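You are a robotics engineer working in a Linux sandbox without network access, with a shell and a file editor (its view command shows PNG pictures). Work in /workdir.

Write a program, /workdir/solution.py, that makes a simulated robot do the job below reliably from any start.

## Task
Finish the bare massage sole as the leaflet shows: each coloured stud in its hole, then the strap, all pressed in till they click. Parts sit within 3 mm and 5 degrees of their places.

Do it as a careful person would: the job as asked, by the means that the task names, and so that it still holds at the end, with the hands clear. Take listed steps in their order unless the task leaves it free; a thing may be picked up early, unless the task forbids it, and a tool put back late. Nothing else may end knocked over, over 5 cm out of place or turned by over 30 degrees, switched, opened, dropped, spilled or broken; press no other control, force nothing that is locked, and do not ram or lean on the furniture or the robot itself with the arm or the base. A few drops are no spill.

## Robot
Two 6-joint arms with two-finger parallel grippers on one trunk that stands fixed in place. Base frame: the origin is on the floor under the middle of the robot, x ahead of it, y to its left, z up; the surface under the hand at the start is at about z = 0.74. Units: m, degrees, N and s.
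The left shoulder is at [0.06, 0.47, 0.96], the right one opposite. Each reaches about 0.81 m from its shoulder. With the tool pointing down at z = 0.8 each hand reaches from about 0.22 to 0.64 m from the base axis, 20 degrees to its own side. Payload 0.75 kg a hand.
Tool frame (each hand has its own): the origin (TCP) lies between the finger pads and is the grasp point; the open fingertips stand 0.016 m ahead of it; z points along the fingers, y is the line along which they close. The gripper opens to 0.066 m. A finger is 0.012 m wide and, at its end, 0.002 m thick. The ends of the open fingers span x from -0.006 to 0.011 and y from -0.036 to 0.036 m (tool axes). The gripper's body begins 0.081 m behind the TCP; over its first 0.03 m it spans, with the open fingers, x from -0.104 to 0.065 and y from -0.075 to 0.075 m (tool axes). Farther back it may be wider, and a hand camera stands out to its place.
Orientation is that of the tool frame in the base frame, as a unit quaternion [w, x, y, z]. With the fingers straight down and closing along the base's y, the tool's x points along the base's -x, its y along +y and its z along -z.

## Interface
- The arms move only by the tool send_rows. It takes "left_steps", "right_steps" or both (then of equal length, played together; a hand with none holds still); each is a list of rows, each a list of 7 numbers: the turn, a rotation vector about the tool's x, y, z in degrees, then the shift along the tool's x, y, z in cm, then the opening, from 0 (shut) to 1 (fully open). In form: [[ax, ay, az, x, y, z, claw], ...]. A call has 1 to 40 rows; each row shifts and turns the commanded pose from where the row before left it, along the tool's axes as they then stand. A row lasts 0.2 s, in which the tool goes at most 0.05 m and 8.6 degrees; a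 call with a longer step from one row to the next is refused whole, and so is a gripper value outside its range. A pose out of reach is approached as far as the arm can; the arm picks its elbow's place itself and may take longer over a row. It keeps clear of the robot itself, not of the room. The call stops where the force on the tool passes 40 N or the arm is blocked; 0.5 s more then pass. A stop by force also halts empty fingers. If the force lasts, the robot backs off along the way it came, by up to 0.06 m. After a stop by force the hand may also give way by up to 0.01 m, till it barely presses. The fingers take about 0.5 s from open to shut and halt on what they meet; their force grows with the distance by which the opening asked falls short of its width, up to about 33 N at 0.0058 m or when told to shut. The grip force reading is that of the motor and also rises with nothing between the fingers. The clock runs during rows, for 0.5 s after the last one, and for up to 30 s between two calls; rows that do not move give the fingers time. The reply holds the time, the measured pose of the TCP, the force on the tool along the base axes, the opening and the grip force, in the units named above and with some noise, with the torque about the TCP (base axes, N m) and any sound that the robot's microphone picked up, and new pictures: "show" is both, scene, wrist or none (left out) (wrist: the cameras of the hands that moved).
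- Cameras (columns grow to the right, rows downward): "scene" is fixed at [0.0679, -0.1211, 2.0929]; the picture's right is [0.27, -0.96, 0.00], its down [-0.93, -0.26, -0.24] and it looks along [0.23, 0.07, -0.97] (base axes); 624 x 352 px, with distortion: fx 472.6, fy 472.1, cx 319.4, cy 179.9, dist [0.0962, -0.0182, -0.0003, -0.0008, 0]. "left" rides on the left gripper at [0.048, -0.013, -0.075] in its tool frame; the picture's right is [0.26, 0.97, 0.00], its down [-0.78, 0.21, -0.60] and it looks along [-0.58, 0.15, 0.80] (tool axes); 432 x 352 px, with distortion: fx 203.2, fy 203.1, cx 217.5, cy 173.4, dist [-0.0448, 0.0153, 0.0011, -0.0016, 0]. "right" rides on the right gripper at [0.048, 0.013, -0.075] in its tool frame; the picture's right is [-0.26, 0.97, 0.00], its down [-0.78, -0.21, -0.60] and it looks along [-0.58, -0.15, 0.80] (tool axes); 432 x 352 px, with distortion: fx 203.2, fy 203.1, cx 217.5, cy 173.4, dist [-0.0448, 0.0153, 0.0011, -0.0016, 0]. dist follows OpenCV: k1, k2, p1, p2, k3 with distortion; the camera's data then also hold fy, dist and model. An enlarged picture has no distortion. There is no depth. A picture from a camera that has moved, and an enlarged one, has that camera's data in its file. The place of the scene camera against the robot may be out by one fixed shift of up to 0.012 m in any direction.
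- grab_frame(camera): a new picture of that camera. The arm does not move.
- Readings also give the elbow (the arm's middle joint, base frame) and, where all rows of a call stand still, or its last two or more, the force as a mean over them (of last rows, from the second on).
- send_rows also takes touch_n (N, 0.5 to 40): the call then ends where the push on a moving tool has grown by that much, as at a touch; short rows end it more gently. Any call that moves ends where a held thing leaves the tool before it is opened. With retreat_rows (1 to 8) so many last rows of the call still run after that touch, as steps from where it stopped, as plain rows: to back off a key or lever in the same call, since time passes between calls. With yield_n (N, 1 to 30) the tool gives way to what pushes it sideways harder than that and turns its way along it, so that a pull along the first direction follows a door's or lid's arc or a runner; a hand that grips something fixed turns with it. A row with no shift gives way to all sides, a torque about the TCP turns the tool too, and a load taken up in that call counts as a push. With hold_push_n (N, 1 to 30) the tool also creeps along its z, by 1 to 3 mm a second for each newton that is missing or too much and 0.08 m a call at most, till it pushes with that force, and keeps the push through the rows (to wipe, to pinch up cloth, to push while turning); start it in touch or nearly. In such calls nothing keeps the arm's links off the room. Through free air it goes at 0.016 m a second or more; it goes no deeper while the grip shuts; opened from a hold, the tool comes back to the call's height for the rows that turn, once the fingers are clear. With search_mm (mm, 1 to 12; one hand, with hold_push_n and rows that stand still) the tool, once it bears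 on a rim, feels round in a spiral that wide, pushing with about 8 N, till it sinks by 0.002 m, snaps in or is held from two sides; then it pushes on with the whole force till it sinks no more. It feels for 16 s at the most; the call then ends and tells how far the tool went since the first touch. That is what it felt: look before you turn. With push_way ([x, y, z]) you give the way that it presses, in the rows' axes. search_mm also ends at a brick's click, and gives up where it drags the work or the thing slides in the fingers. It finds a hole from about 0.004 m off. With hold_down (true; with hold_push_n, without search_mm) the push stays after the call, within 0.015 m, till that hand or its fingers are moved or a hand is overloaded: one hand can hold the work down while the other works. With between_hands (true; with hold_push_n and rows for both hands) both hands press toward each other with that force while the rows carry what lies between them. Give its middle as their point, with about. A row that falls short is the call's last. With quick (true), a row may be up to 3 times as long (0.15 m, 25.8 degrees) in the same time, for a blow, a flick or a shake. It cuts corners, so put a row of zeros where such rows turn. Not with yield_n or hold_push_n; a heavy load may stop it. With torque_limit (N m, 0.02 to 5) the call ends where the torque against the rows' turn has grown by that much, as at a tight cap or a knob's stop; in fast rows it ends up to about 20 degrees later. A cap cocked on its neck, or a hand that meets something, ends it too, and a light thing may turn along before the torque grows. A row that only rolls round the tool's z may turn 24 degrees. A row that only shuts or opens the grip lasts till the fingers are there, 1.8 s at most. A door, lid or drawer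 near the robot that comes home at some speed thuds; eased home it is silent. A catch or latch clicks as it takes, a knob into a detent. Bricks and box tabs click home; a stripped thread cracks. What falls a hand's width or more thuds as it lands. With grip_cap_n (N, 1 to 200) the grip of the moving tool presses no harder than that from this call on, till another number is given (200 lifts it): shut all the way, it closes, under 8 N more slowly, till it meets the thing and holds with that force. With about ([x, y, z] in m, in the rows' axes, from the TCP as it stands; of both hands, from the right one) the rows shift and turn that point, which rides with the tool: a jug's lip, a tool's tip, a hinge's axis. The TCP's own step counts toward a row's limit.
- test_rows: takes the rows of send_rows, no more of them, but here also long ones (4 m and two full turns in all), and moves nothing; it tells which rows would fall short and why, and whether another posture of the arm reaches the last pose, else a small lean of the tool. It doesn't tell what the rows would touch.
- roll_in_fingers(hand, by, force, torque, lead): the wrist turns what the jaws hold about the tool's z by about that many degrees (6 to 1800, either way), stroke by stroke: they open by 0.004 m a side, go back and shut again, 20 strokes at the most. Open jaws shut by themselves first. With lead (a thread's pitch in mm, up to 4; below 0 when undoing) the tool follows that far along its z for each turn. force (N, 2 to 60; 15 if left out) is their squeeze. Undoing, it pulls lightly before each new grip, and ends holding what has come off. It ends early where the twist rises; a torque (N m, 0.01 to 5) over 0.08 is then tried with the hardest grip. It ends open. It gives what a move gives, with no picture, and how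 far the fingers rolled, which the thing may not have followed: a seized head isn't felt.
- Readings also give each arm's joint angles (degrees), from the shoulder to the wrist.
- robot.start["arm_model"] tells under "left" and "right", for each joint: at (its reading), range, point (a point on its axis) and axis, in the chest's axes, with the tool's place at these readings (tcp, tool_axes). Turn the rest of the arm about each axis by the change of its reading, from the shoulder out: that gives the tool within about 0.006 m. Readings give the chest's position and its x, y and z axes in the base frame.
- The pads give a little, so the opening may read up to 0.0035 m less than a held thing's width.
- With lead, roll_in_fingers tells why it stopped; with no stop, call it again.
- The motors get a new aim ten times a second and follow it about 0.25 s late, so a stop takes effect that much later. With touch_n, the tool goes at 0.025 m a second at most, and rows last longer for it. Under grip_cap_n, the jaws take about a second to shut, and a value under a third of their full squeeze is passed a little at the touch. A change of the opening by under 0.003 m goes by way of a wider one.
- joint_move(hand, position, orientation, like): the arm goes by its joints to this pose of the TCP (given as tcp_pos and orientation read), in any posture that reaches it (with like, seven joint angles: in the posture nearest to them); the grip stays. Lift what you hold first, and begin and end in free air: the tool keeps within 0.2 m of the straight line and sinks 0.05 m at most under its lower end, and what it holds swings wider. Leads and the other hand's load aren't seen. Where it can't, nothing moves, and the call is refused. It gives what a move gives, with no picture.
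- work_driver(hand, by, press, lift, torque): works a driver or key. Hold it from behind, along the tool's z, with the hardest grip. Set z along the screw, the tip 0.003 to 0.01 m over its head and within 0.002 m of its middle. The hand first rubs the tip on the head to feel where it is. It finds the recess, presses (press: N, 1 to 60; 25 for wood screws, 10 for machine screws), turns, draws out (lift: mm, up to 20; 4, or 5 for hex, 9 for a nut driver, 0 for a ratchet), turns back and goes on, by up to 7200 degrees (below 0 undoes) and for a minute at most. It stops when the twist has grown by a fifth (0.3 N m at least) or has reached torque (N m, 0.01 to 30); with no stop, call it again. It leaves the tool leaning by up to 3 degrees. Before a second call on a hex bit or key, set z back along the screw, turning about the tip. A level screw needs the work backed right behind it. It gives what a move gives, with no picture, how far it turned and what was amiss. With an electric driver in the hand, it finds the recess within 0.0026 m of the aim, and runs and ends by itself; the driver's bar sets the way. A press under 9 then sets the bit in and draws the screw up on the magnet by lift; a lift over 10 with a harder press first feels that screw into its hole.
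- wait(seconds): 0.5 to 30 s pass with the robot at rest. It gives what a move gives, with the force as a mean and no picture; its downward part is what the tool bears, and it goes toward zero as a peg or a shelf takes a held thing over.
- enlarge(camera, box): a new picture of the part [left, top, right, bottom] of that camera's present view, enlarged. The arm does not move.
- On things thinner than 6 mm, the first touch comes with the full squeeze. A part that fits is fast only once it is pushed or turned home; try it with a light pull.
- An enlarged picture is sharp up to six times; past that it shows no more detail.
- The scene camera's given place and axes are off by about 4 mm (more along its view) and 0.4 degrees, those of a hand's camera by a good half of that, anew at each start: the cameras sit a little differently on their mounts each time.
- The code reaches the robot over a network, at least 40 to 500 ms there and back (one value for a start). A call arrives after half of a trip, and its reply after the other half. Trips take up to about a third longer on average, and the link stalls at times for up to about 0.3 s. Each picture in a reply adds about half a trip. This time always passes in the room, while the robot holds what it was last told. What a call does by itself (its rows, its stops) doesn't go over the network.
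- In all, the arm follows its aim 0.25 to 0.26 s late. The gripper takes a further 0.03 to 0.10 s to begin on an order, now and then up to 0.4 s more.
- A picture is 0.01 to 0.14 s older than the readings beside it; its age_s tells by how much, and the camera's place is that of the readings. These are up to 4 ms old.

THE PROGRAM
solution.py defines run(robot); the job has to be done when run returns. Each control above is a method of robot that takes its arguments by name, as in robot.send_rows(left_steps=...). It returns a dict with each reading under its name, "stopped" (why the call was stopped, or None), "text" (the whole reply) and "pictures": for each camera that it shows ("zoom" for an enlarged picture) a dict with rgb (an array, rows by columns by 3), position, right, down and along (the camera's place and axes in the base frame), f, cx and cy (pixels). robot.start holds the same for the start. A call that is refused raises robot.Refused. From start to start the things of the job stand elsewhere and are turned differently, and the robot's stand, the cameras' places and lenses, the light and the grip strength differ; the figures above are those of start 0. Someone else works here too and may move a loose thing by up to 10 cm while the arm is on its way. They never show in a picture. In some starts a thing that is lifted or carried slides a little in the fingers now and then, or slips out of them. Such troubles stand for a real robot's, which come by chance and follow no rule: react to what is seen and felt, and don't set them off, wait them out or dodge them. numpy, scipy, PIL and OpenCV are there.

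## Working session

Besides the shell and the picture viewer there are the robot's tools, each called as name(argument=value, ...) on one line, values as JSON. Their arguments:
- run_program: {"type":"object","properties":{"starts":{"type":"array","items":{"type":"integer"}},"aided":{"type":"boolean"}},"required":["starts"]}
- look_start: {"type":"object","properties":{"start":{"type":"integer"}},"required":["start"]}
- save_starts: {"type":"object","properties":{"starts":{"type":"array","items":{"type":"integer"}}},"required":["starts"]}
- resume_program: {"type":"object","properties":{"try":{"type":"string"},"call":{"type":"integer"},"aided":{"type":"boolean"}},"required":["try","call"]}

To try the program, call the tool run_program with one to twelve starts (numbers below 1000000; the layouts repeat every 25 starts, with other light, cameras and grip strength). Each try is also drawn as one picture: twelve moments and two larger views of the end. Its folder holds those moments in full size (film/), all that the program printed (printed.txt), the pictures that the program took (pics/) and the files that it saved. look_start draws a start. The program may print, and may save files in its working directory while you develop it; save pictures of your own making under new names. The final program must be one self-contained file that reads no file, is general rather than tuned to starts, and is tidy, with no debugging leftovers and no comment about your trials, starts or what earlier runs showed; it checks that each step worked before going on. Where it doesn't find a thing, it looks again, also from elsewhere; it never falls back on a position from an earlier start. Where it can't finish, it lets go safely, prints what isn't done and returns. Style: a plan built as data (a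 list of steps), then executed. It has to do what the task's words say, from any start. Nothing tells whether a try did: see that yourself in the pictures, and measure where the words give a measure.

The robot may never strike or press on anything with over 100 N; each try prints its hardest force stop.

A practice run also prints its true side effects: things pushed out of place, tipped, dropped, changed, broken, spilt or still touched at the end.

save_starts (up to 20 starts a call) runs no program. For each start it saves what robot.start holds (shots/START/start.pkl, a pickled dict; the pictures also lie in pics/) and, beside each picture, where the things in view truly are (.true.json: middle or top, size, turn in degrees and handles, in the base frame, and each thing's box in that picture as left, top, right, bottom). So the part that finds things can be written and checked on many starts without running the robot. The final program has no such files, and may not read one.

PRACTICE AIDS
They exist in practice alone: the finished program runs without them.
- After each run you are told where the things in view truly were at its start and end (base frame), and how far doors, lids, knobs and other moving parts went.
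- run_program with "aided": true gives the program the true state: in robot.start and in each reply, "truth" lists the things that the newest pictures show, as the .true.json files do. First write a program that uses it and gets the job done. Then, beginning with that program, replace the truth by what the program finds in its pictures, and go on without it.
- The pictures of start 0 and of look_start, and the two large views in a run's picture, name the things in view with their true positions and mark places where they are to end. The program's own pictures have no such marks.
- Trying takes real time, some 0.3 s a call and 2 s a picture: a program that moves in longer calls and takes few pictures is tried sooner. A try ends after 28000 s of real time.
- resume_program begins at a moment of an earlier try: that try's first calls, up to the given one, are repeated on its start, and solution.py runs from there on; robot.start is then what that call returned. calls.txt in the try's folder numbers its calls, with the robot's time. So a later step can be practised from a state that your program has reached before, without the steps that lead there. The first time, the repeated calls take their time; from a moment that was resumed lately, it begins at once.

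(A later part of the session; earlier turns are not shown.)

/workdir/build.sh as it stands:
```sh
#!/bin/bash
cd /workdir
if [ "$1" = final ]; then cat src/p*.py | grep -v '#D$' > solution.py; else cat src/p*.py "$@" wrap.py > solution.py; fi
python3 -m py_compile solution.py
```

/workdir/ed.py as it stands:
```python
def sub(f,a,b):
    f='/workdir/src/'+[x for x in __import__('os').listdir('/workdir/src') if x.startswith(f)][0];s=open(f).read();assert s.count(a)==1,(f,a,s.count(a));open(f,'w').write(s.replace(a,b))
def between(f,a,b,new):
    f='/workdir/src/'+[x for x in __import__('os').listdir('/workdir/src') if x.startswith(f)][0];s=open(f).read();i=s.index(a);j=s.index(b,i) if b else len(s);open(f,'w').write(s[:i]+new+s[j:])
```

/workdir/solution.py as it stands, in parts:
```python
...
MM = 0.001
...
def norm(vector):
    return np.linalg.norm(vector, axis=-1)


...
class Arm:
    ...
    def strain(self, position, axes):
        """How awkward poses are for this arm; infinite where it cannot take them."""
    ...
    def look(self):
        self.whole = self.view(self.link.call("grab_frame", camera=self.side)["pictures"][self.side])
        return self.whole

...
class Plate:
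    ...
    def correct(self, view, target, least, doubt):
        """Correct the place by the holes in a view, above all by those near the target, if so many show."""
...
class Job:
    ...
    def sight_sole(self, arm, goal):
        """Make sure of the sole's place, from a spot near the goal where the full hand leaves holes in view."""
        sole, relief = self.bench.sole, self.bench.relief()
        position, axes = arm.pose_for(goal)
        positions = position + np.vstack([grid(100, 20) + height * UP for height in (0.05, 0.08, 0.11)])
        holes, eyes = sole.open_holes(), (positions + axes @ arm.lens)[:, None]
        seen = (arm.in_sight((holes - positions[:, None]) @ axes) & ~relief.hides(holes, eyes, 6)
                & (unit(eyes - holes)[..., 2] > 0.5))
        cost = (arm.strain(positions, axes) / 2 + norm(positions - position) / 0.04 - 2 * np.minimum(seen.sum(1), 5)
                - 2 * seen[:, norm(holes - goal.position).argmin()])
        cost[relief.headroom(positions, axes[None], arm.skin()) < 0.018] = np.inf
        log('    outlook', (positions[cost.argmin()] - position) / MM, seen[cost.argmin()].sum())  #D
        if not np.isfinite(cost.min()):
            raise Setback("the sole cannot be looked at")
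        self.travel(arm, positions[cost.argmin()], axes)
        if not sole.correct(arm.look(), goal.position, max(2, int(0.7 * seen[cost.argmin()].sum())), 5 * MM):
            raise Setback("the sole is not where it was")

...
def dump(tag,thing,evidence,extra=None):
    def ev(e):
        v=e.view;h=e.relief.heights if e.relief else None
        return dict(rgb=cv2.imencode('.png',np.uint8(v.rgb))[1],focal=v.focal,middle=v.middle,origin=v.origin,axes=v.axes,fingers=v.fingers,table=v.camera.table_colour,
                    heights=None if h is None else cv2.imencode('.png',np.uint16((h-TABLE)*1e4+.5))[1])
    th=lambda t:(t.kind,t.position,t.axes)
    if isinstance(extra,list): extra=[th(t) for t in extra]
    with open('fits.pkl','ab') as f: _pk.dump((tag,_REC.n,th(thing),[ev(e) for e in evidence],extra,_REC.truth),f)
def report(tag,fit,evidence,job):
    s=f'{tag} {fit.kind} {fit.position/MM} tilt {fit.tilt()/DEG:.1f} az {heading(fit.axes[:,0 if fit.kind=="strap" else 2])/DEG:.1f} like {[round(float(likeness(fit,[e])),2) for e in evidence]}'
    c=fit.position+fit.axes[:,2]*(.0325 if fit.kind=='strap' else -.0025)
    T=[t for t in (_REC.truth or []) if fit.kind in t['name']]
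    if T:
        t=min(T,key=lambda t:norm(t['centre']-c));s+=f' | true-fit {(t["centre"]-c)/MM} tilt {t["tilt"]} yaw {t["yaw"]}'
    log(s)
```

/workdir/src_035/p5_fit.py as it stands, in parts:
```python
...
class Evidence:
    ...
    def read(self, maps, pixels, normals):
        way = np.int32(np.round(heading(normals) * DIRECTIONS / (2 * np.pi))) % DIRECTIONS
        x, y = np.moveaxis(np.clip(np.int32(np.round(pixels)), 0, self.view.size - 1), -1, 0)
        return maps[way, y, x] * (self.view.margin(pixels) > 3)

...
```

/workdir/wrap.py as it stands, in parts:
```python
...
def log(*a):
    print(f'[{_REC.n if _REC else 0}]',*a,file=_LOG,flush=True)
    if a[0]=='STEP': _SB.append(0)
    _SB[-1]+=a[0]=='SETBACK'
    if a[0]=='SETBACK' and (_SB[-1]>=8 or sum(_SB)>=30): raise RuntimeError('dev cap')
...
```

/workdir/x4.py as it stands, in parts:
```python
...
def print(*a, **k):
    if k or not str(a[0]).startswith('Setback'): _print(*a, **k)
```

```bash
cd /workdir && cat > miss.py <<'E'
import re,glob,sys,numpy as np
np.set_printoptions(precision=2,suppress=True,linewidth=200)
D=[];runs=[f for p in sys.argv[1].split(',') for f in sorted(glob.glob(f'runs/{p}*/log.txt'))]
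for ri,f in enumerate(runs):
    L=open(f).read().split('\n');lows=[];first=False;sole=False
    for i,l in enumerate(L):
        m=re.match(r'\[(\d+)\] +(\S+) ?(.*)',l)
        if not m: continue
        k,r=m[2],m[3];V=lambda j=0:np.array([float(x) for x in re.findall(r'\[([^\]]*)\]',r)[j].replace(',',' ').split()])
        if k=='carry': side=r[0];q=V(1);lows=[]
        elif k=='closed': first=True;sole=False
        elif k=='outlook': sole=True
        elif k=='grip': kind=r.split()[0]
        elif k=='moved': mv=V();mr=V(1)
        elif k=='put': lean=float(r.split()[1])
        elif k=='lower': lows.append((V(),V(1),V(2)))
        elif k=='sunk' and first:
            first=False
            if sole and kind!='strap':
                a=np.radians(q[0]);rad=np.array([np.cos(a),np.sin(a),0]);tan=np.array([-np.sin(a),np.cos(a),0]);e,t,F=lows[-1];s=V()
                D.append((s[2]>6,ri,e@rad,e@tan,e[2],t@tan,t@rad,F@rad,lean,q[1],mv[0],mv[1],mv[2],mr[1],side=='l',kind=='white',s@rad,s@tan,s[2]))
D=np.array(D,float);names='miss run rad tan h pitch roll Frad lean q1 mvx mvy mvz mry left white'.split();print(len(D),D[:,0].mean())
for j in range(2,16):
    o=np.argsort(D[:,j],kind='stable');print(names[j],' '.join(f'{D[c,j].mean():.2f}:{D[c,0].mean()*100:.0f}%' for c in np.array_split(o,5)))
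print([(runs[i][-11:-8],int(D[D[:,1]==i,0].sum())) for i in range(len(runs))]);ok=D[D[:,0]==0];print('ok sunk',ok[:,16:].mean(0),ok[:,16:].std(0))
E
python3 miss.py 029,030,034,036
```

```text
375 0.14133333333333334
rad -1.51:15% -0.75:9% -0.26:15% 0.07:12% 0.53:20%
tan -0.78:11% -0.29:15% -0.02:16% 0.28:15% 0.81:15%
h -2.25:8% -1.09:21% -0.49:13% 0.12:15% 1.16:13%
pitch -0.18:31% 0.00:8% 0.11:11% 0.23:11% 0.46:11%
roll -0.23:15% -0.10:19% -0.01:20% 0.09:13% 0.25:4%
Frad -18.72:13% -10.10:15% -1.51:12% 3.11:8% 6.68:23%
lean 12.72:4% 14.76:12% 17.44:11% 22.95:13% 33.57:31%
q1 22.69:8% 30.71:8% 37.99:9% 48.37:19% 56.43:27%
mvx -0.74:25% -0.23:20% 0.05:9% 0.35:8% 0.87:8%
mvy 0.02:25% 0.18:7% 0.28:15% 0.35:13% 0.48:11%
mvz -0.23:31% 0.04:19% 0.21:7% 0.34:8% 0.64:7%
mry -0.87:11% -0.43:8% -0.16:13% 0.12:20% 0.51:19%
left 0.00:9% 0.00:9% 0.00:11% 0.03:11% 1.00:31%
white 0.00:9% 0.00:9% 0.00:21% 0.00:17% 0.88:13%
[('128', 0), ('134', 0), ('136', 1), ('137', 1), ('138', 5), ('146', 0), ('147', 1), ('150', 2), ('301', 1), ('302', 3), ('304', 1), ('306', 2), ('310', 3), ('314', 0), ('315', 1), ('316', 0), ('305', 2), ('307', 0), ('308', 3), ('317', 0), ('318', 5), ('319', 1), ('320', 6), ('324', 0), ('401', 1), ('403', 6), ('404', 0), ('407', 0), ('408', 2), ('411', 4), ('412', 1), ('413', 1)]
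ok sunk [ 0.4  -0.08  0.73] [0.73 0.46 0.84]
```

run_program(starts=[407,402,406,410,414,415,417,419,420,424,432,430], aided=true)

```text
start 407: the program ran to its end; ended at 1258 s after 600 calls; force stops 0; side effects: none; picture: runs/037_start407/film.png
truly, at the start (base frame, m): bare massage sole middle [0.481, -0.138, 0.752], turned -89.0 degrees; red stud middle [0.381, 0.143, 0.752], turned 110.0 degrees; green stud middle [0.277, -0.049, 0.752], turned 91.0 degrees; white stud middle [0.304, -0.099, 0.752], turned -135.0 degrees; yellow stud middle [0.287, 0.001, 0.752], turned -58.0 degrees; red stud middle [0.321, -0.055, 0.752], turned -20.0 degrees; green stud middle [0.54, 0.139, 0.752], turned -92.0 degrees; yellow stud middle [0.57, -0.054, 0.752], turned 52.0 degrees; red stud middle [0.28, 0.149, 0.752], turned 88.0 degrees; green stud middle [0.506, 0.143, 0.752], turned -1.0 degrees; white stud middle [0.635, 0.165, 0.752], turned -37.0 degrees; yellow stud middle [0.285, 0.112, 0.752], turned 124.0 degrees; yellow stud middle [0.401, -0.074, 0.752], turned -158.0 degrees; slipper strap middle [0.584, 0.063, 0.772], turned -102.0 degrees; shelf support middle [0.342, 0.223, 0.746], turned 95.0 degrees; shelf support middle [0.438, 0.223, 0.746], turned 86.0 degrees
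truly, at the end (base frame, m): bare massage sole middle [0.474, -0.147, 0.752], turned -88.0 degrees; red stud middle [0.428, -0.129, 0.766], turned 58.0 degrees; green stud middle [0.573, -0.165, 0.766], turned 42.0 degrees; white stud middle [0.536, -0.145, 0.766], turned -135.0 degrees; yellow stud middle [0.365, -0.133, 0.766], turned -104.0 degrees; red stud middle [0.572, -0.127, 0.766], turned -50.0 degrees; green stud middle [0.429, -0.165, 0.766], turned 168.0 degrees; yellow stud middle [0.463, -0.165, 0.766], turned 10.0 degrees; red stud middle [0.499, -0.164, 0.766], turned 9.0 degrees; green stud middle [0.462, -0.127, 0.766], turned -38.0 degrees; white stud middle [0.396, -0.149, 0.766], turned 27.0 degrees; yellow stud middle [0.498, -0.128, 0.766], turned 93.0 degrees; yellow stud middle [0.366, -0.167, 0.766], turned 72.0 degrees; slipper strap middle [0.498, -0.146, 0.788], turned -88.0 degrees; shelf support middle [0.342, 0.223, 0.746], turned 95.0 degrees; header post middle [0.412, 0.325, 0.747], turned -90.0 degrees
Setback: the yellow part has not clicked, or has popped loose
All twelve studs and the strap have clicked home.

start 402: the program ran to its end; ended at 856 s after 441 calls; force stops 0; side effects: none; picture: runs/037_start402/film.png
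truly, at the start (base frame, m): bare massage sole middle [0.45, -0.042, 0.752], turned -93.0 degrees; red stud middle [0.28, 0.254, 0.752], turned 136.0 degrees; green stud middle [0.322, 0.235, 0.752], turned -7.0 degrees; white stud middle [0.368, 0.244, 0.752], turned -32.0 degrees; yellow stud middle [0.434, 0.212, 0.752], turned -69.0 degrees; red stud middle [0.567, 0.063, 0.752], turned 128.0 degrees; green stud middle [0.51, 0.093, 0.752], turned -163.0 degrees; yellow stud middle [0.273, -0.01, 0.752], turned -153.0 degrees; red stud middle [0.506, 0.266, 0.752], turned -12.0 degrees; green stud middle [0.302, 0.066, 0.752], turned 46.0 degrees; white stud middle [0.292, 0.111, 0.752], turned -27.0 degrees; yellow stud middle [0.561, 0.224, 0.752], turned -62.0 degrees; yellow stud middle [0.299, 0.186, 0.752], turned 100.0 degrees; slipper strap middle [0.571, 0.139, 0.772], turned -93.0 degrees; finished massage slipper middle [0.46, -0.184, 0.78], turned -92.0 degrees; shelf support middle [0.438, 0.323, 0.746], turned 86.0 degrees
truly, at the end (base frame, m): bare massage sole middle [0.453, -0.04, 0.752], turned -96.0 degrees; red stud middle [0.409, -0.016, 0.766], turned -168.0 degrees; green stud middle [0.406, -0.052, 0.766], turned 32.0 degrees; white stud middle [0.376, -0.032, 0.766], turned -30.0 degrees; red stud middle [0.552, -0.032, 0.766], turned 76.0 degrees; green stud middle [0.443, -0.018, 0.766], turned 150.0 degrees; yellow stud middle [0.343, -0.046, 0.766], turned 145.0 degrees; green stud middle [0.549, -0.07, 0.766], turned 29.0 degrees; white stud middle [0.515, -0.045, 0.766], turned -29.0 degrees; yellow stud middle [0.346, -0.012, 0.766], turned -125.0 degrees; yellow stud middle [0.439, -0.056, 0.766], turned 152.0 degrees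; slipper strap middle [0.477, -0.042, 0.788], turned -96.0 degrees; shelf support middle [0.342, 0.323, 0.746], turned 95.0 degrees; shelf support middle [0.438, 0.323, 0.746], turned 86.0 degrees
All twelve studs and the strap have clicked home.

start 406: the program ran to its end; ended at 1352 s after 588 calls; force stops 0; side effects: none; picture: runs/037_start406/film.png
truly, at the start (base frame, m): bare massage sole middle [0.46, -0.135, 0.752], turned -90.0 degrees; red stud middle [0.373, 0.156, 0.749], turned 8.0 degrees; green stud middle [0.283, 0.087, 0.752], turned 168.0 degrees; white stud middle [0.293, -0.059, 0.752], turned 11.0 degrees; yellow stud middle [0.288, 0.156, 0.752], turned -15.0 degrees; red stud middle [0.414, 0.175, 0.752], turned -69.0 degrees; green stud middle [0.352, 0.147, 0.752], turned 172.0 degrees; yellow stud middle [0.275, 0.041, 0.752], turned -151.0 degrees; red stud middle [0.56, -0.043, 0.752], turned 144.0 degrees; green stud middle [0.273, -0.019, 0.752], turned 11.0 degrees; white stud middle [0.532, 0.172, 0.752], turned -29.0 degrees; yellow stud middle [0.28, -0.146, 0.752], turned -9.0 degrees; yellow stud middle [0.619, 0.154, 0.752], turned -151.0 degrees; slipper strap middle [0.553, 0.05, 0.772], turned -50.0 degrees; shelf support middle [0.342, 0.223, 0.746], turned 95.0 degrees; shelf support middle [0.438, 0.223, 0.746], turned -26.0 degrees
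truly, at the end (base frame, m): bare massage sole middle [0.457, -0.134, 0.752], turned -91.0 degrees; red stud middle [0.411, -0.114, 0.766], turned -124.0 degrees; green stud middle [0.555, -0.156, 0.766], turned 105.0 degrees; white stud middle [0.519, -0.135, 0.766], turned -13.0 degrees; yellow stud middle [0.481, -0.116, 0.766], turned -97.0 degrees; red stud middle [0.481, -0.152, 0.766], turned -56.0 degrees; green stud middle [0.411, -0.15, 0.766], turned -177.0 degrees; yellow stud middle [0.348, -0.115, 0.766], turned 120.0 degrees; red stud middle [0.555, -0.118, 0.766], turned 145.0 degrees; green stud middle [0.445, -0.114, 0.766], turned 48.0 degrees; white stud middle [0.379, -0.133, 0.766], turned -90.0 degrees; yellow stud middle [0.348, -0.149, 0.766], turned -50.0 degrees; yellow stud middle [0.445, -0.152, 0.766], turned 151.0 degrees; slipper strap middle [0.481, -0.134, 0.788], turned -91.0 degrees; shelf support middle [0.342, 0.223, 0.746], turned 95.0 degrees; header post middle [0.412, 0.325, 0.747], turned -90.0 degrees
Setback: the green part has not clicked, or has popped loose
All twelve studs and the strap have clicked home.

start 410: the program ran to its end; ended at 1253 s after 581 calls; force stops 0; side effects: none; picture: runs/037_start410/film.png
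truly, at the start (base frame, m): bare massage sole middle [0.46, -0.136, 0.752], turned -90.0 degrees; red stud middle [0.303, 0.115, 0.752], turned 5.0 degrees; green stud middle [0.327, 0.156, 0.752], turned -148.0 degrees; white stud middle [0.382, 0.077, 0.756], turned -86.0 degrees; yellow stud middle [0.41, 0.152, 0.752], turned 136.0 degrees; red stud middle [0.283, -0.1, 0.752], turned -163.0 degrees; green stud middle [0.536, -0.02, 0.752], turned -84.0 degrees; yellow stud middle [0.285, 0.067, 0.752], turned 26.0 degrees; red stud middle [0.36, -0.054, 0.752], turned 134.0 degrees; green stud middle [0.441, 0.11, 0.752], turned -107.0 degrees; white stud middle [0.282, 0.007, 0.752], turned 132.0 degrees; yellow stud middle [0.522, 0.165, 0.752], turned 1.0 degrees; yellow stud middle [0.577, -0.023, 0.752], turned 137.0 degrees; slipper strap middle [0.55, 0.085, 0.772], turned 99.0 degrees; shelf support middle [0.342, 0.223, 0.746], turned 95.0 degrees; finished massage slipper middle [0.46, -0.284, 0.78], turned -92.0 degrees
truly, at the end (base frame, m): bare massage sole middle [0.464, -0.133, 0.752], turned -88.0 degrees; red stud middle [0.417, -0.115, 0.766], turned -30.0 degrees; green stud middle [0.451, -0.113, 0.766], turned 169.0 degrees; white stud middle [0.386, -0.135, 0.766], turned -82.0 degrees; yellow stud middle [0.487, -0.113, 0.766], turned 105.0 degrees; red stud middle [0.489, -0.149, 0.766], turned 161.0 degrees; green stud middle [0.563, -0.15, 0.766], turned -99.0 degrees; yellow stud middle [0.354, -0.119, 0.766], turned -24.0 degrees; red stud middle [0.561, -0.112, 0.766], turned 118.0 degrees; green stud middle [0.419, -0.151, 0.766], turned -75.0 degrees; white stud middle [0.526, -0.13, 0.766], turned 96.0 degrees; yellow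 stud middle [0.453, -0.151, 0.766], turned -40.0 degrees; yellow stud middle [0.356, -0.153, 0.766], turned -169.0 degrees; slipper strap middle [0.488, -0.131, 0.788], turned 92.0 degrees; shelf support middle [0.342, 0.223, 0.746], turned 95.0 degrees; header post middle [0.412, 0.325, 0.747], turned -90.0 degrees
Setback: the red part has not clicked, or has popped loose
Setback: the green part has not clicked, or has popped loose
All twelve studs and the strap have clicked home.

start 414: the program ran to its end; ended at 1473 s after 662 calls; force stops 0; side effects: none; picture: runs/037_start414/film.png
truly, at the start (base frame, m): bare massage sole middle [0.487, -0.091, 0.752], turned -89.0 degrees; red stud middle [0.538, 0.066, 0.752], turned 99.0 degrees; green stud middle [0.418, -0.002, 0.752], turned -107.0 degrees; white stud middle [0.293, -0.055, 0.752], turned -173.0 degrees; yellow stud middle [0.302, 0.077, 0.752], turned 72.0 degrees; red stud middle [0.47, -0.03, 0.752], turned 89.0 degrees; green stud middle [0.286, 0.157, 0.752], turned -6.0 degrees; yellow stud middle [0.365, 0.197, 0.752], turned 77.0 degrees; red stud middle [0.302, -0.101, 0.752], turned 2.0 degrees; green stud middle [0.46, 0.203, 0.752], turned 133.0 degrees; white stud middle [0.599, 0.02, 0.752], turned -89.0 degrees; yellow stud middle [0.541, 0.209, 0.752], turned -112.0 degrees; yellow stud middle [0.469, 0.162, 0.752], turned 54.0 degrees; slipper strap middle [0.58, 0.097, 0.772], turned -87.0 degrees; shelf support middle [0.438, 0.273, 0.746], turned 86.0 degrees; shelf support middle [0.342, 0.273, 0.746], turned 95.0 degrees
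truly, at the end (base frame, m): bare massage sole middle [0.484, -0.091, 0.752], turned -91.0 degrees; red stud middle [0.508, -0.109, 0.766], turned 110.0 degrees; green stud middle [0.582, -0.113, 0.766], turned -136.0 degrees; white stud middle [0.546, -0.091, 0.766], turned 169.0 degrees; yellow stud middle [0.375, -0.106, 0.766], turned 101.0 degrees; red stud middle [0.439, -0.071, 0.766], turned 77.0 degrees; green stud middle [0.473, -0.071, 0.766], turned -46.0 degrees; yellow stud middle [0.472, -0.109, 0.766], turned 58.0 degrees; red stud middle [0.583, -0.075, 0.766], turned 130.0 degrees; green stud middle [0.438, -0.107, 0.766], turned 58.0 degrees; white stud middle [0.406, -0.09, 0.766], turned -115.0 degrees; yellow stud middle [0.376, -0.072, 0.766], turned -157.0 degrees; yellow stud middle [0.509, -0.073, 0.766], turned 51.0 degrees; slipper strap middle [0.508, -0.091, 0.788], turned -91.0 degrees; shelf support middle [0.342, 0.273, 0.746], turned 95.0 degrees; shelf support middle [0.438, 0.273, 0.746], turned 86.0 degrees
Setback: the red part has not clicked, or has popped loose
Setback: the part slipped out of the fingers
All twelve studs and the strap have clicked home.

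start 415: the program ran to its end; ended at 1111 s after 510 calls; force stops 0; side effects: none; picture: runs/037_start415/film.png
truly, at the start (base frame, m): bare massage sole middle [0.462, -0.047, 0.752], turned -91.0 degrees; red stud middle [0.326, 0.049, 0.752], turned 59.0 degrees; green stud middle [0.484, 0.212, 0.752], turned 162.0 degrees; white stud middle [0.349, 0.24, 0.752], turned -83.0 degrees; yellow stud middle [0.606, 0.191, 0.752], turned -68.0 degrees; red stud middle [0.497, 0.302, 0.752], turned -103.0 degrees; green stud middle [0.612, 0.074, 0.752], turned -178.0 degrees; yellow stud middle [0.27, 0.144, 0.752], turned 38.0 degrees; red stud middle [0.277, 0.035, 0.752], turned -63.0 degrees; green stud middle [0.551, 0.229, 0.752], turned -176.0 degrees; white stud middle [0.278, 0.234, 0.752], turned 127.0 degrees; yellow stud middle [0.379, 0.05, 0.752], turned 104.0 degrees; yellow stud middle [0.467, 0.045, 0.752], turned 102.0 degrees; slipper strap middle [0.542, 0.097, 0.772], turned -81.0 degrees; shelf support middle [0.438, 0.323, 0.746], turned 86.0 degrees; shelf support middle [0.342, 0.323, 0.746], turned 95.0 degrees
truly, at the end (base frame, m): bare massage sole middle [0.458, -0.045, 0.752], turned -91.0 degrees; red stud middle [0.556, -0.029, 0.766], turned 32.0 degrees; green stud middle [0.556, -0.067, 0.766], turned 142.0 degrees; white stud middle [0.52, -0.045, 0.766], turned -7.0 degrees; yellow stud middle [0.349, -0.026, 0.766], turned -109.0 degrees; red stud middle [0.412, -0.025, 0.766], turned -119.0 degrees; green stud middle [0.412, -0.061, 0.766], turned -149.0 degrees; yellow stud middle [0.446, -0.062, 0.766], turned -33.0 degrees; red stud middle [0.482, -0.063, 0.766], turned -114.0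 degrees; green stud middle [0.446, -0.024, 0.766], turned 135.0 degrees; white stud middle [0.38, -0.044, 0.766], turned 172.0 degrees; yellow stud middle [0.349, -0.06, 0.766], turned 92.0 degrees; yellow stud middle [0.482, -0.027, 0.766], turned 104.0 degrees; slipper strap middle [0.482, -0.045, 0.788], turned -91.0 degrees; shelf support middle [0.342, 0.323, 0.746], turned 95.0 degrees
Setback: the green part has not clicked, or has popped loose
Setback: the sole is not where it was
All twelve studs and the strap have clicked home.

start 417: the program ran to its end; ended at 1212 s after 579 calls; force stops 0; side effects: none; picture: runs/037_start417/film.png
truly, at the start (base frame, m): bare massage sole middle [0.556, -0.183, 0.752], turned -89.0 degrees; red stud middle [0.351, 0.048, 0.752], turned 25.0 degrees; green stud middle [0.572, -0.048, 0.752], turned 19.0 degrees; white stud middle [0.57, 0.123, 0.752], turned -61.0 degrees; yellow stud middle [0.625, -0.061, 0.752], turned 84.0 degrees; red stud middle [0.327, 0.098, 0.752], turned -101.0 degrees; green stud middle [0.327, -0.005, 0.752], turned -50.0 degrees; yellow stud middle [0.393, 0.065, 0.752], turned 55.0 degrees; red stud middle [0.387, -0.019, 0.756], turned -44.0 degrees; green stud middle [0.577, 0.064, 0.752], turned -142.0 degrees; white stud middle [0.48, 0.062, 0.75], turned -142.0 degrees; yellow stud middle [0.344, -0.126, 0.752], turned -144.0 degrees; yellow stud middle [0.434, 0.091, 0.752], turned -126.0 degrees; slipper strap middle [0.658, 0.026, 0.772], turned -106.0 degrees; shelf support middle [0.392, 0.173, 0.746], turned 95.0 degrees; shelf support middle [0.488, 0.173, 0.746], turned 86.0 degrees
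truly, at the end (base frame, m): bare massage sole middle [0.549, -0.188, 0.752], turned -89.0 degrees; red stud middle [0.503, -0.169, 0.766], turned -3.0 degrees; green stud middle [0.537, -0.168, 0.766], turned 1.0 degrees; white stud middle [0.471, -0.189, 0.766], turned -100.0 degrees; yellow stud middle [0.538, -0.206, 0.766], turned 38.0 degrees; red stud middle [0.647, -0.168, 0.766], turned -139.0 degrees; green stud middle [0.648, -0.206, 0.766], turned -90.0 degrees; yellow stud middle [0.441, -0.207, 0.766], turned -4.0 degrees; green stud middle [0.504, -0.205, 0.766], turned -95.0 degrees; white stud middle [0.611, -0.186, 0.766], turned 61.0 degrees; yellow stud middle [0.44, -0.173, 0.766], turned 158.0 degrees; slipper strap middle [0.573, -0.187, 0.788], turned -89.0 degrees; shelf support middle [0.392, 0.173, 0.746], turned 95.0 degrees
Setback: the green part has slid in the fingers
All twelve studs and the strap have clicked home.

start 419: the program ran to its end; ended at 1368 s after 665 calls; force stops 0; side effects: none; picture: runs/037_start419/film.png
truly, at the start (base frame, m): bare massage sole middle [0.422, -0.093, 0.752], turned -88.0 degrees; red stud middle [0.407, 0.198, 0.752], turned -102.0 degrees; green stud middle [0.518, 0.23, 0.752], turned -37.0 degrees; white stud middle [0.316, 0.2, 0.752], turned 114.0 degrees; yellow stud middle [0.474, 0.126, 0.756], turned -90.0 degrees; red stud middle [0.56, -0.004, 0.752], turned 123.0 degrees; green stud middle [0.51, 0.044, 0.752], turned -114.0 degrees; yellow stud middle [0.278, 0.07, 0.752], turned 65.0 degrees; red stud middle [0.474, 0.034, 0.756], turned 45.0 degrees; green stud middle [0.354, -0.024, 0.752], turned -116.0 degrees; white stud middle [0.263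, 0.127, 0.752], turned -76.0 degrees; yellow stud middle [0.607, 0.009, 0.752], turned 69.0 degrees; yellow stud middle [0.275, 0.016, 0.752], turned 23.0 degrees; slipper strap middle [0.56, 0.141, 0.772], turned 103.0 degrees; finished massage slipper middle [0.46, -0.234, 0.78], turned -92.0 degrees; shelf support middle [0.342, 0.273, 0.746], turned 95.0 degrees
truly, at the end (base frame, m): bare massage sole middle [0.421, -0.097, 0.752], turned -88.0 degrees; red stud middle [0.375, -0.079, 0.766], turned -154.0 degrees; green stud middle [0.409, -0.077, 0.766], turned -73.0 degrees; white stud middle [0.343, -0.099, 0.766], turned 44.0 degrees; yellow stud middle [0.312, -0.083, 0.766], turned -122.0 degrees; red stud middle [0.446, -0.114, 0.766], turned 93.0 degrees; green stud middle [0.376, -0.115, 0.766], turned -130.0 degrees; yellow stud middle [0.313, -0.117, 0.766], turned 43.0 degrees; red stud middle [0.519, -0.076, 0.766], turned 36.0 degrees; green stud middle [0.52, -0.114, 0.766], turned -178.0 degrees; white stud middle [0.483, -0.094, 0.766], turned -140.0 degrees; yellow stud middle [0.41, -0.115, 0.766], turned 11.0 degrees; yellow stud middle [0.445, -0.078, 0.766], turned -28.0 degrees; slipper strap middle [0.445, -0.096, 0.788], turned 92.0 degrees; shelf support middle [0.342, 0.273, 0.746], turned 95.0 degrees; header post middle [0.412, 0.375, 0.747], turned -90.0 degrees
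Setback: the white part has not clicked, or has popped loose
Setback: there is no green part where it was expected
Setback: the yellow part has slid in the fingers
All twelve studs and the strap have clicked home.

start 420: the program ran to its end; ended at 1252 s after 511 calls; force stops 0; side effects: none; picture: runs/037_start420/film.png
truly, at the start (base frame, m): bare massage sole middle [0.476, -0.036, 0.752], turned -90.0 degrees; red stud middle [0.275, 0.166, 0.752], turned 27.0 degrees; green stud middle [0.346, 0.049, 0.752], turned -127.0 degrees; white stud middle [0.538, 0.066, 0.752], turned 29.0 degrees; yellow stud middle [0.296, -0.039, 0.752], turned -43.0 degrees; red stud middle [0.47, 0.254, 0.752], turned 129.0 degrees; green stud middle [0.332, 0.23, 0.752], turned -41.0 degrees; yellow stud middle [0.526, 0.192, 0.752], turned 51.0 degrees; red stud middle [0.474, 0.13, 0.756], turned -90.0 degrees; green stud middle [0.283, 0.027, 0.752], turned -103.0 degrees; white stud middle [0.516, 0.258, 0.752], turned 143.0 degrees; yellow stud middle [0.415, 0.049, 0.752], turned 173.0 degrees; yellow stud middle [0.428, 0.246, 0.752], turned 159.0 degrees; slipper strap middle [0.588, 0.152, 0.772], turned -85.0 degrees; shelf support middle [0.342, 0.323, 0.746], turned 95.0 degrees; shelf support middle [0.438, 0.323, 0.746], turned 86.0 degrees
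truly, at the end (base frame, m): bare massage sole middle [0.472, -0.034, 0.752], turned -91.0 degrees; red stud middle [0.571, -0.018, 0.766], turned -27.0 degrees; green stud middle [0.57, -0.056, 0.766], turned -149.0 degrees; white stud middle [0.534, -0.034, 0.766], turned -79.0 degrees; yellow stud middle [0.363, -0.048, 0.766], turned -55.0 degrees; red stud middle [0.427, -0.013, 0.766], turned 97.0 degrees; green stud middle [0.426, -0.049, 0.766], turned -99.0 degrees; yellow stud middle [0.364, -0.014, 0.766], turned 21.0 degrees; green stud middle [0.461, -0.013, 0.766], turned -152.0 degrees; white stud middle [0.394, -0.032, 0.766], turned 107.0 degrees; yellow stud middle [0.46, -0.051, 0.766], turned 110.0 degrees; slipper strap middle [0.496, -0.034, 0.788], turned -91.0 degrees; shelf support middle [0.342, 0.323, 0.746], turned 95.0 degrees
Setback: the red part has not clicked, or has popped loose
Setback: the yellow part has not clicked, or has popped loose
All twelve studs and the strap have clicked home.

start 424: the program ran to its end; ended at 1150 s after 556 calls; force stops 0; side effects: none; picture: runs/037_start424/film.png
truly, at the start (base frame, m): bare massage sole middle [0.442, -0.144, 0.752], turned -90.0 degrees; red stud middle [0.275, -0.092, 0.752], turned -53.0 degrees; green stud middle [0.397, 0.135, 0.752], turned 167.0 degrees; white stud middle [0.292, 0.052, 0.752], turned 136.0 degrees; yellow stud middle [0.284, -0.038, 0.752], turned -175.0 degrees; red stud middle [0.281, 0.146, 0.752], turned 33.0 degrees; green stud middle [0.455, 0.135, 0.752], turned 23.0 degrees; yellow stud middle [0.277, 0.001, 0.752], turned 75.0 degrees; red stud middle [0.505, 0.142, 0.752], turned -177.0 degrees; green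 stud middle [0.59, -0.06, 0.752], turned 103.0 degrees; white stud middle [0.474, -0.016, 0.756], turned -90.0 degrees; yellow stud middle [0.547, -0.06, 0.752], turned -80.0 degrees; yellow stud middle [0.43, -0.054, 0.752], turned -41.0 degrees; slipper strap middle [0.572, 0.017, 0.772], turned -87.0 degrees; finished massage slipper middle [0.46, -0.284, 0.78], turned -92.0 degrees; shelf support middle [0.342, 0.223, 0.746], turned 95.0 degrees
truly, at the end (base frame, m): bare massage sole middle [0.448, -0.147, 0.752], turned -87.0 degrees; red stud middle [0.545, -0.124, 0.766], turned -107.0 degrees; green stud middle [0.403, -0.166, 0.766], turned 85.0 degrees; white stud middle [0.37, -0.151, 0.766], turned 150.0 degrees; yellow stud middle [0.34, -0.17, 0.766], turned 152.0 degrees; red stud middle [0.473, -0.163, 0.766], turned -32.0 degrees; green stud middle [0.435, -0.127, 0.766], turned -12.0 degrees; yellow stud middle [0.471, -0.127, 0.766], turned 28.0 degrees; red stud middle [0.401, -0.13, 0.766], turned 116.0 degrees; green stud middle [0.547, -0.162, 0.766], turned 89.0 degrees; white stud middle [0.51, -0.143, 0.766], turned -95.0 degrees; yellow stud middle [0.437, -0.165, 0.766], turned -78.0 degrees; yellow stud middle [0.338, -0.136, 0.766], turned -66.0 degrees; slipper strap middle [0.472, -0.145, 0.788], turned -87.0 degrees; shelf support middle [0.342, 0.223, 0.746], turned 95.0 degrees; header post middle [0.412, 0.325, 0.747], turned -90.0 degrees
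Setback: the red part has not clicked, or has popped loose
Setback: the yellow part has not clicked, or has popped loose
All twelve studs and the strap have clicked home.

start 432: the program ran to its end; ended at 1536 s after 604 calls; force stops 0; side effects: none; picture: runs/037_start432/film.png
truly, at the start (base frame, m): bare massage sole middle [0.481, -0.138, 0.752], turned -89.0 degrees; red stud middle [0.381, 0.144, 0.752], turned 110.0 degrees; green stud middle [0.277, -0.049, 0.752], turned 91.0 degrees; white stud middle [0.304, -0.099, 0.752], turned -135.0 degrees; yellow stud middle [0.287, 0.001, 0.752], turned -58.0 degrees; red stud middle [0.321, -0.055, 0.752], turned -20.0 degrees; green stud middle [0.54, 0.139, 0.752], turned -92.0 degrees; yellow stud middle [0.57, -0.053, 0.752], turned 52.0 degrees; red stud middle [0.28, 0.149, 0.752], turned 88.0 degrees; green stud middle [0.506, 0.143, 0.752], turned -1.0 degrees; white stud middle [0.635, 0.165, 0.752], turned -37.0 degrees; yellow stud middle [0.285, 0.112, 0.752], turned 124.0 degrees; yellow stud middle [0.401, -0.074, 0.752], turned -158.0 degrees; slipper strap middle [0.584, 0.063, 0.772], turned -102.0 degrees; finished massage slipper middle [0.46, -0.284, 0.78], turned -92.0 degrees; shelf support middle [0.342, 0.223, 0.746], turned 95.0 degrees
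truly, at the end (base frame, m): bare massage sole middle [0.474, -0.14, 0.752], turned -90.0 degrees; red stud middle [0.428, -0.12, 0.766], turned 43.0 degrees; green stud middle [0.572, -0.16, 0.766], turned 31.0 degrees; white stud middle [0.536, -0.139, 0.766], turned -135.0 degrees; yellow stud middle [0.365, -0.122, 0.766], turned -111.0 degrees; red stud middle [0.572, -0.122, 0.766], turned -50.0 degrees; green stud middle [0.428, -0.156, 0.766], turned -118.0 degrees; yellow stud middle [0.462, -0.157, 0.766], turned 21.0 degrees; red stud middle [0.498, -0.157, 0.766], turned 7.0 degrees; green stud middle [0.462, -0.119, 0.766], turned -43.0 degrees; white stud middle [0.396, -0.139, 0.766], turned 24.0 degrees; yellow stud middle [0.498, -0.121, 0.766], turned 84.0 degrees; yellow stud middle [0.365, -0.156, 0.766], turned -30.0 degrees; slipper strap middle [0.498, -0.139, 0.788], turned -90.0 degrees; shelf support middle [0.342, 0.223, 0.746], turned 95.0 degrees; header post middle [0.412, 0.325, 0.747], turned -90.0 degrees
Setback: the green part has not clicked, or has popped loose
All twelve studs and the strap have clicked home.

start 430: the program ran to its end; ended at 1358 s after 655 calls; force stops 0; side effects: none; picture: runs/037_start430/film.png
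truly, at the start (base frame, m): bare massage sole middle [0.46, -0.145, 0.752], turned -90.0 degrees; red stud middle [0.342, -0.051, 0.752], turned 131.0 degrees; green stud middle [0.261, -0.141, 0.752], turned 167.0 degrees; white stud middle [0.279, 0.097, 0.752], turned 71.0 degrees; yellow stud middle [0.513, -0.031, 0.752], turned 144.0 degrees; red stud middle [0.284, -0.057, 0.752], turned 11.0 degrees; green stud middle [0.344, 0.136, 0.752], turned 85.0 degrees; yellow stud middle [0.655, 0.136, 0.752], turned 165.0 degrees; red stud middle [0.547, 0.188, 0.752], turned -9.0 degrees; green stud middle [0.287, -0.197, 0.752], turned 54.0 degrees; white stud middle [0.274, 0.017, 0.752], turned -178.0 degrees; yellow stud middle [0.556, 0.078, 0.752], turned 130.0 degrees; yellow stud middle [0.382, 0.143, 0.752], turned 3.0 degrees; slipper strap middle [0.596, 0.0, 0.772], turned -91.0 degrees; shelf support middle [0.342, 0.223, 0.746], turned 95.0 degrees; shelf support middle [0.438, 0.223, 0.746], turned 86.0 degrees
truly, at the end (base frame, m): bare massage sole middle [0.452, -0.148, 0.752], turned -92.0 degrees; red stud middle [0.551, -0.134, 0.766], turned 99.0 degrees; green stud middle [0.55, -0.172, 0.766], turned 72.0 degrees; green stud middle [0.406, -0.163, 0.766], turned 103.0 degrees; yellow stud middle [0.44, -0.165, 0.766], turned -156.0 degrees; red stud middle [0.407, -0.127, 0.766], turned -70.0 degrees; green stud middle [0.441, -0.127, 0.766], turned -14.0 degrees; white stud middle [0.375, -0.145, 0.766], turned 131.0 degrees; yellow stud middle [0.344, -0.127, 0.766], turned 113.0 degrees; yellow stud middle [0.343, -0.161, 0.766], turned -46.0 degrees; slipper strap middle [0.476, -0.148, 0.788], turned -92.0 degrees; shelf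 support middle [0.342, 0.223, 0.746], turned 95.0 degrees
Setback: the red part has not clicked, or has popped loose
Setback: the yellow part has not clicked, or has popped loose
All twelve studs and the strap have clicked home.
```

```bash
cd /workdir; cp -r src src_037; python3 sumlog.py runs/037_* | grep -E "^==|  n:|slipped|sole is|POP|THUD| str .*(FELT|MV|UP)" | cut -c1-170 | paste -sd' ' | sed 's/== runs.037_start/\n/g; s/ real [0-9]* cpu [0-9]*//g'; grep -B5 -A12 "SETBACK the sole is not" runs/037_start415/log.txt | cut -c1-130 | grep -v lower; python3 miss.py 037 | head -1
```

```text
402 [441] 418 str T0 l30S6 lo4(1 0 1) SNAP lo3(-1 1 -1) s(0 0 0) UP(1 -2 13)   n: put 13 felt 3 pushed 6 snap 13 pop 0 
406 [588] 567 str T1 r8S0 lo3(0 -1 1) lo3(0 0 1) s(0 1 5) SNAP FELT(0 1 -1)   n: put 13 felt 2 pushed 9 snap 13 pop 0 
407 [600] 561 str T1 l43r8 lo4(-1 0 1) MV(-5 0 1|-3 0 1) lo3(0 0 0) s(1 -1 2) 579 str T0 r8S0 lo3(-1 -1 0) lo3(0 0 1) s(1 3 7) SNAP FELT(-2 -2 -1)   n: put 13 felt 4 pushed 7 snap 13 pop 0 
410 [581]   n: put 13 felt 3 pushed 10 snap 13 pop 0 
414 [662] 618 str T0 r15S1 lo9(0 -1 1) !!the part slipped out of the fingers   n: put 14 felt 3 pushed 8 snap 13 pop 0 
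415 [510] 457 str T0 l38S8 lo3(-1 -1 0) !!the sole is not where it was lo4(1 -1 1) s(1 -1 1) 483 str T0 l38S8 lo5(0 1 -1) lo5(0 0 0) s(0 0 2) SNAP p(0 1 -2|18 -18 10) UP(4 -8 25)   n: put 14 felt 0 pushed 9 snap 13 pop 0 
417 [579] 535 str T0 l59r14 lo4(-1 0 0) MV(-4 -1 -3|4 0 -4) lo3(0 0 0) s(0 -2 0)   n: put 13 felt 3 pushed 8 snap 13 pop 0 
419 [665] 76 whi T1 r25S1 lo5(-2 -1 -1) lo6(-1 0 0) s(1 1 1) p(0 0 0|10 11 11) SNAP p(-1 0 -1|12 12 14) POP !!the white part has not clicked, or has pop   n: put 14 felt 4 pushed 13 snap 14 pop 1 
420 [511] 489 str T0 l38S9 lo3(1 0 0) lo4(0 1 -3) s(-1 0 5) SNAP FELT(0 -1 0)   n: put 14 felt 3 pushed 14 snap 13 pop 0 
424 [556] 162 red T0 r25S2 lo8(-1 -2 -1) lo4(0 0 0) s(2 1 8) SNAP FELT(2 2 0) POP !!the red part has not clicked, or has poppe 532 str T0 r8S0 lo3(0 0 0) MV(1 0 5|0 2 0) lo3(0 0 1) s(1 0 7) FELT(-2 -1 0) SNAP p(0 -1 -1|19 14 12)   n: put 13 felt 3 pushed 5 snap 14 pop 1 
430 [655] 362 yel T0 r35S5 lo6(0 -1 -2) lo3(0 0 1) s(4 5 10) POP FELT(12 7 4) p(-2 -4 0|6 13 6) !!the yellow part has not clicked, or has po   n: put 14 felt 2 pushed 13 snap 14 pop 1 
432 [604] 557 str T1 l43r8 lo4(0 -1 0) MV(-5 0 2|2 2 -2) lo3(-1 1 1) s(0 -1 0) 575 str T0 r8S0 lo8(-1 -2 -1) lo4(0 0 -1) s(0 0 5) SNAP FELT(0 1 0)   n: put 13 felt 2 pushed 9 snap 13 pop 0
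[462]     closed [ 0.8  0.  -0.1] w 0.0431 33.1
[462]     outlook [-60.  40.  50.] 1
[462]     carry left [422.8  -9.8 876.8] level 0.86 q [-44.7  39.2  74.4 -36.4  46.9  67.3]
[464]     plate 1 of 1 least 2
[464] SETBACK the sole is not where it was
[464]   aside 67 1.9 [441.4 113.5 754. ] 0
[464]     carry left [441.1 114.3 844.8] level 0.78 q [-34.5  28.  102.4 -50.4  31.2  80.6]
[466]     kept/slid 0.67 0.68 [ 0.7 -0.4 -0.8] [ 0.2  1.4 -0.6]
[466]   grip strap [437.8 111.8 776.3] tilt 0.5 az 15.1 like [0.67] | true-fit [-2.   4.1 -0.8] tilt 0 yaw -75.0
[466]     moved in hand [ 0.4 -0.2 -0.3] [-0.  -0.1 -0.7] w 0.0431 33.4
[466]     put lean 37
[470]     sunk [ 0.6 -0.7  0.6] [-3.5, 0.3, 5.7]
[472]     risen [ 0.4  0.2 -0.4] [7.1, -3.9, -6.5]
147 0.10884353741496598
```

```bash
cd /workdir && grep -h "outlook" runs/03[0467]*/log.txt | awk '{print $NF}' | sort -n | uniq -c | paste -sd' '; cat > /tmp/e.py <<'E'
from ed import *
sub('p8','''        cost = (arm.strain(positions, axes) / 2 + norm(positions - position) / 0.04 - 2 * np.minimum(seen.sum(1), 5)
                - 2 * seen[:, norm(holes - goal.position).argmin()])
''','''        counts = seen.sum(1)
        cost = (arm.strain(positions, axes) / 2 + norm(positions - position) / 0.04 - 2 * np.minimum(counts, 5)
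                - 6 * np.minimum(counts, 2) - 2 * seen[:, norm(holes - goal.position).argmin()])
''')
sub('p8','''        if not sole.correct(arm.look(), goal.position, max(2, int(0.7 * seen[cost.argmin()].sum())), 5 * MM):
''','''        expected = counts[cost.argmin()]
        if not sole.correct(arm.look(), goal.position, max(np.clip(expected, 1, 2), int(0.7 * expected)), 5 * MM):
''')
E
python3 -c "exec(open('/tmp/e.py').read())"; ./build.sh final; python3 /tmp/u.py; awk 'length>120' solution.py; grep -c "#D\| log(\|dump(\|report(\|open(\|truth" solution.py; cp solution.py final_038.py; cp -r src src_038
```

```text
      1 1      11 2      13 3      21 4     291 5      75 6      55 7      24 8       5 9       9 10
unused ['__init__', '_']
undefined {'mishap'}
unused imports []
[]
0
```

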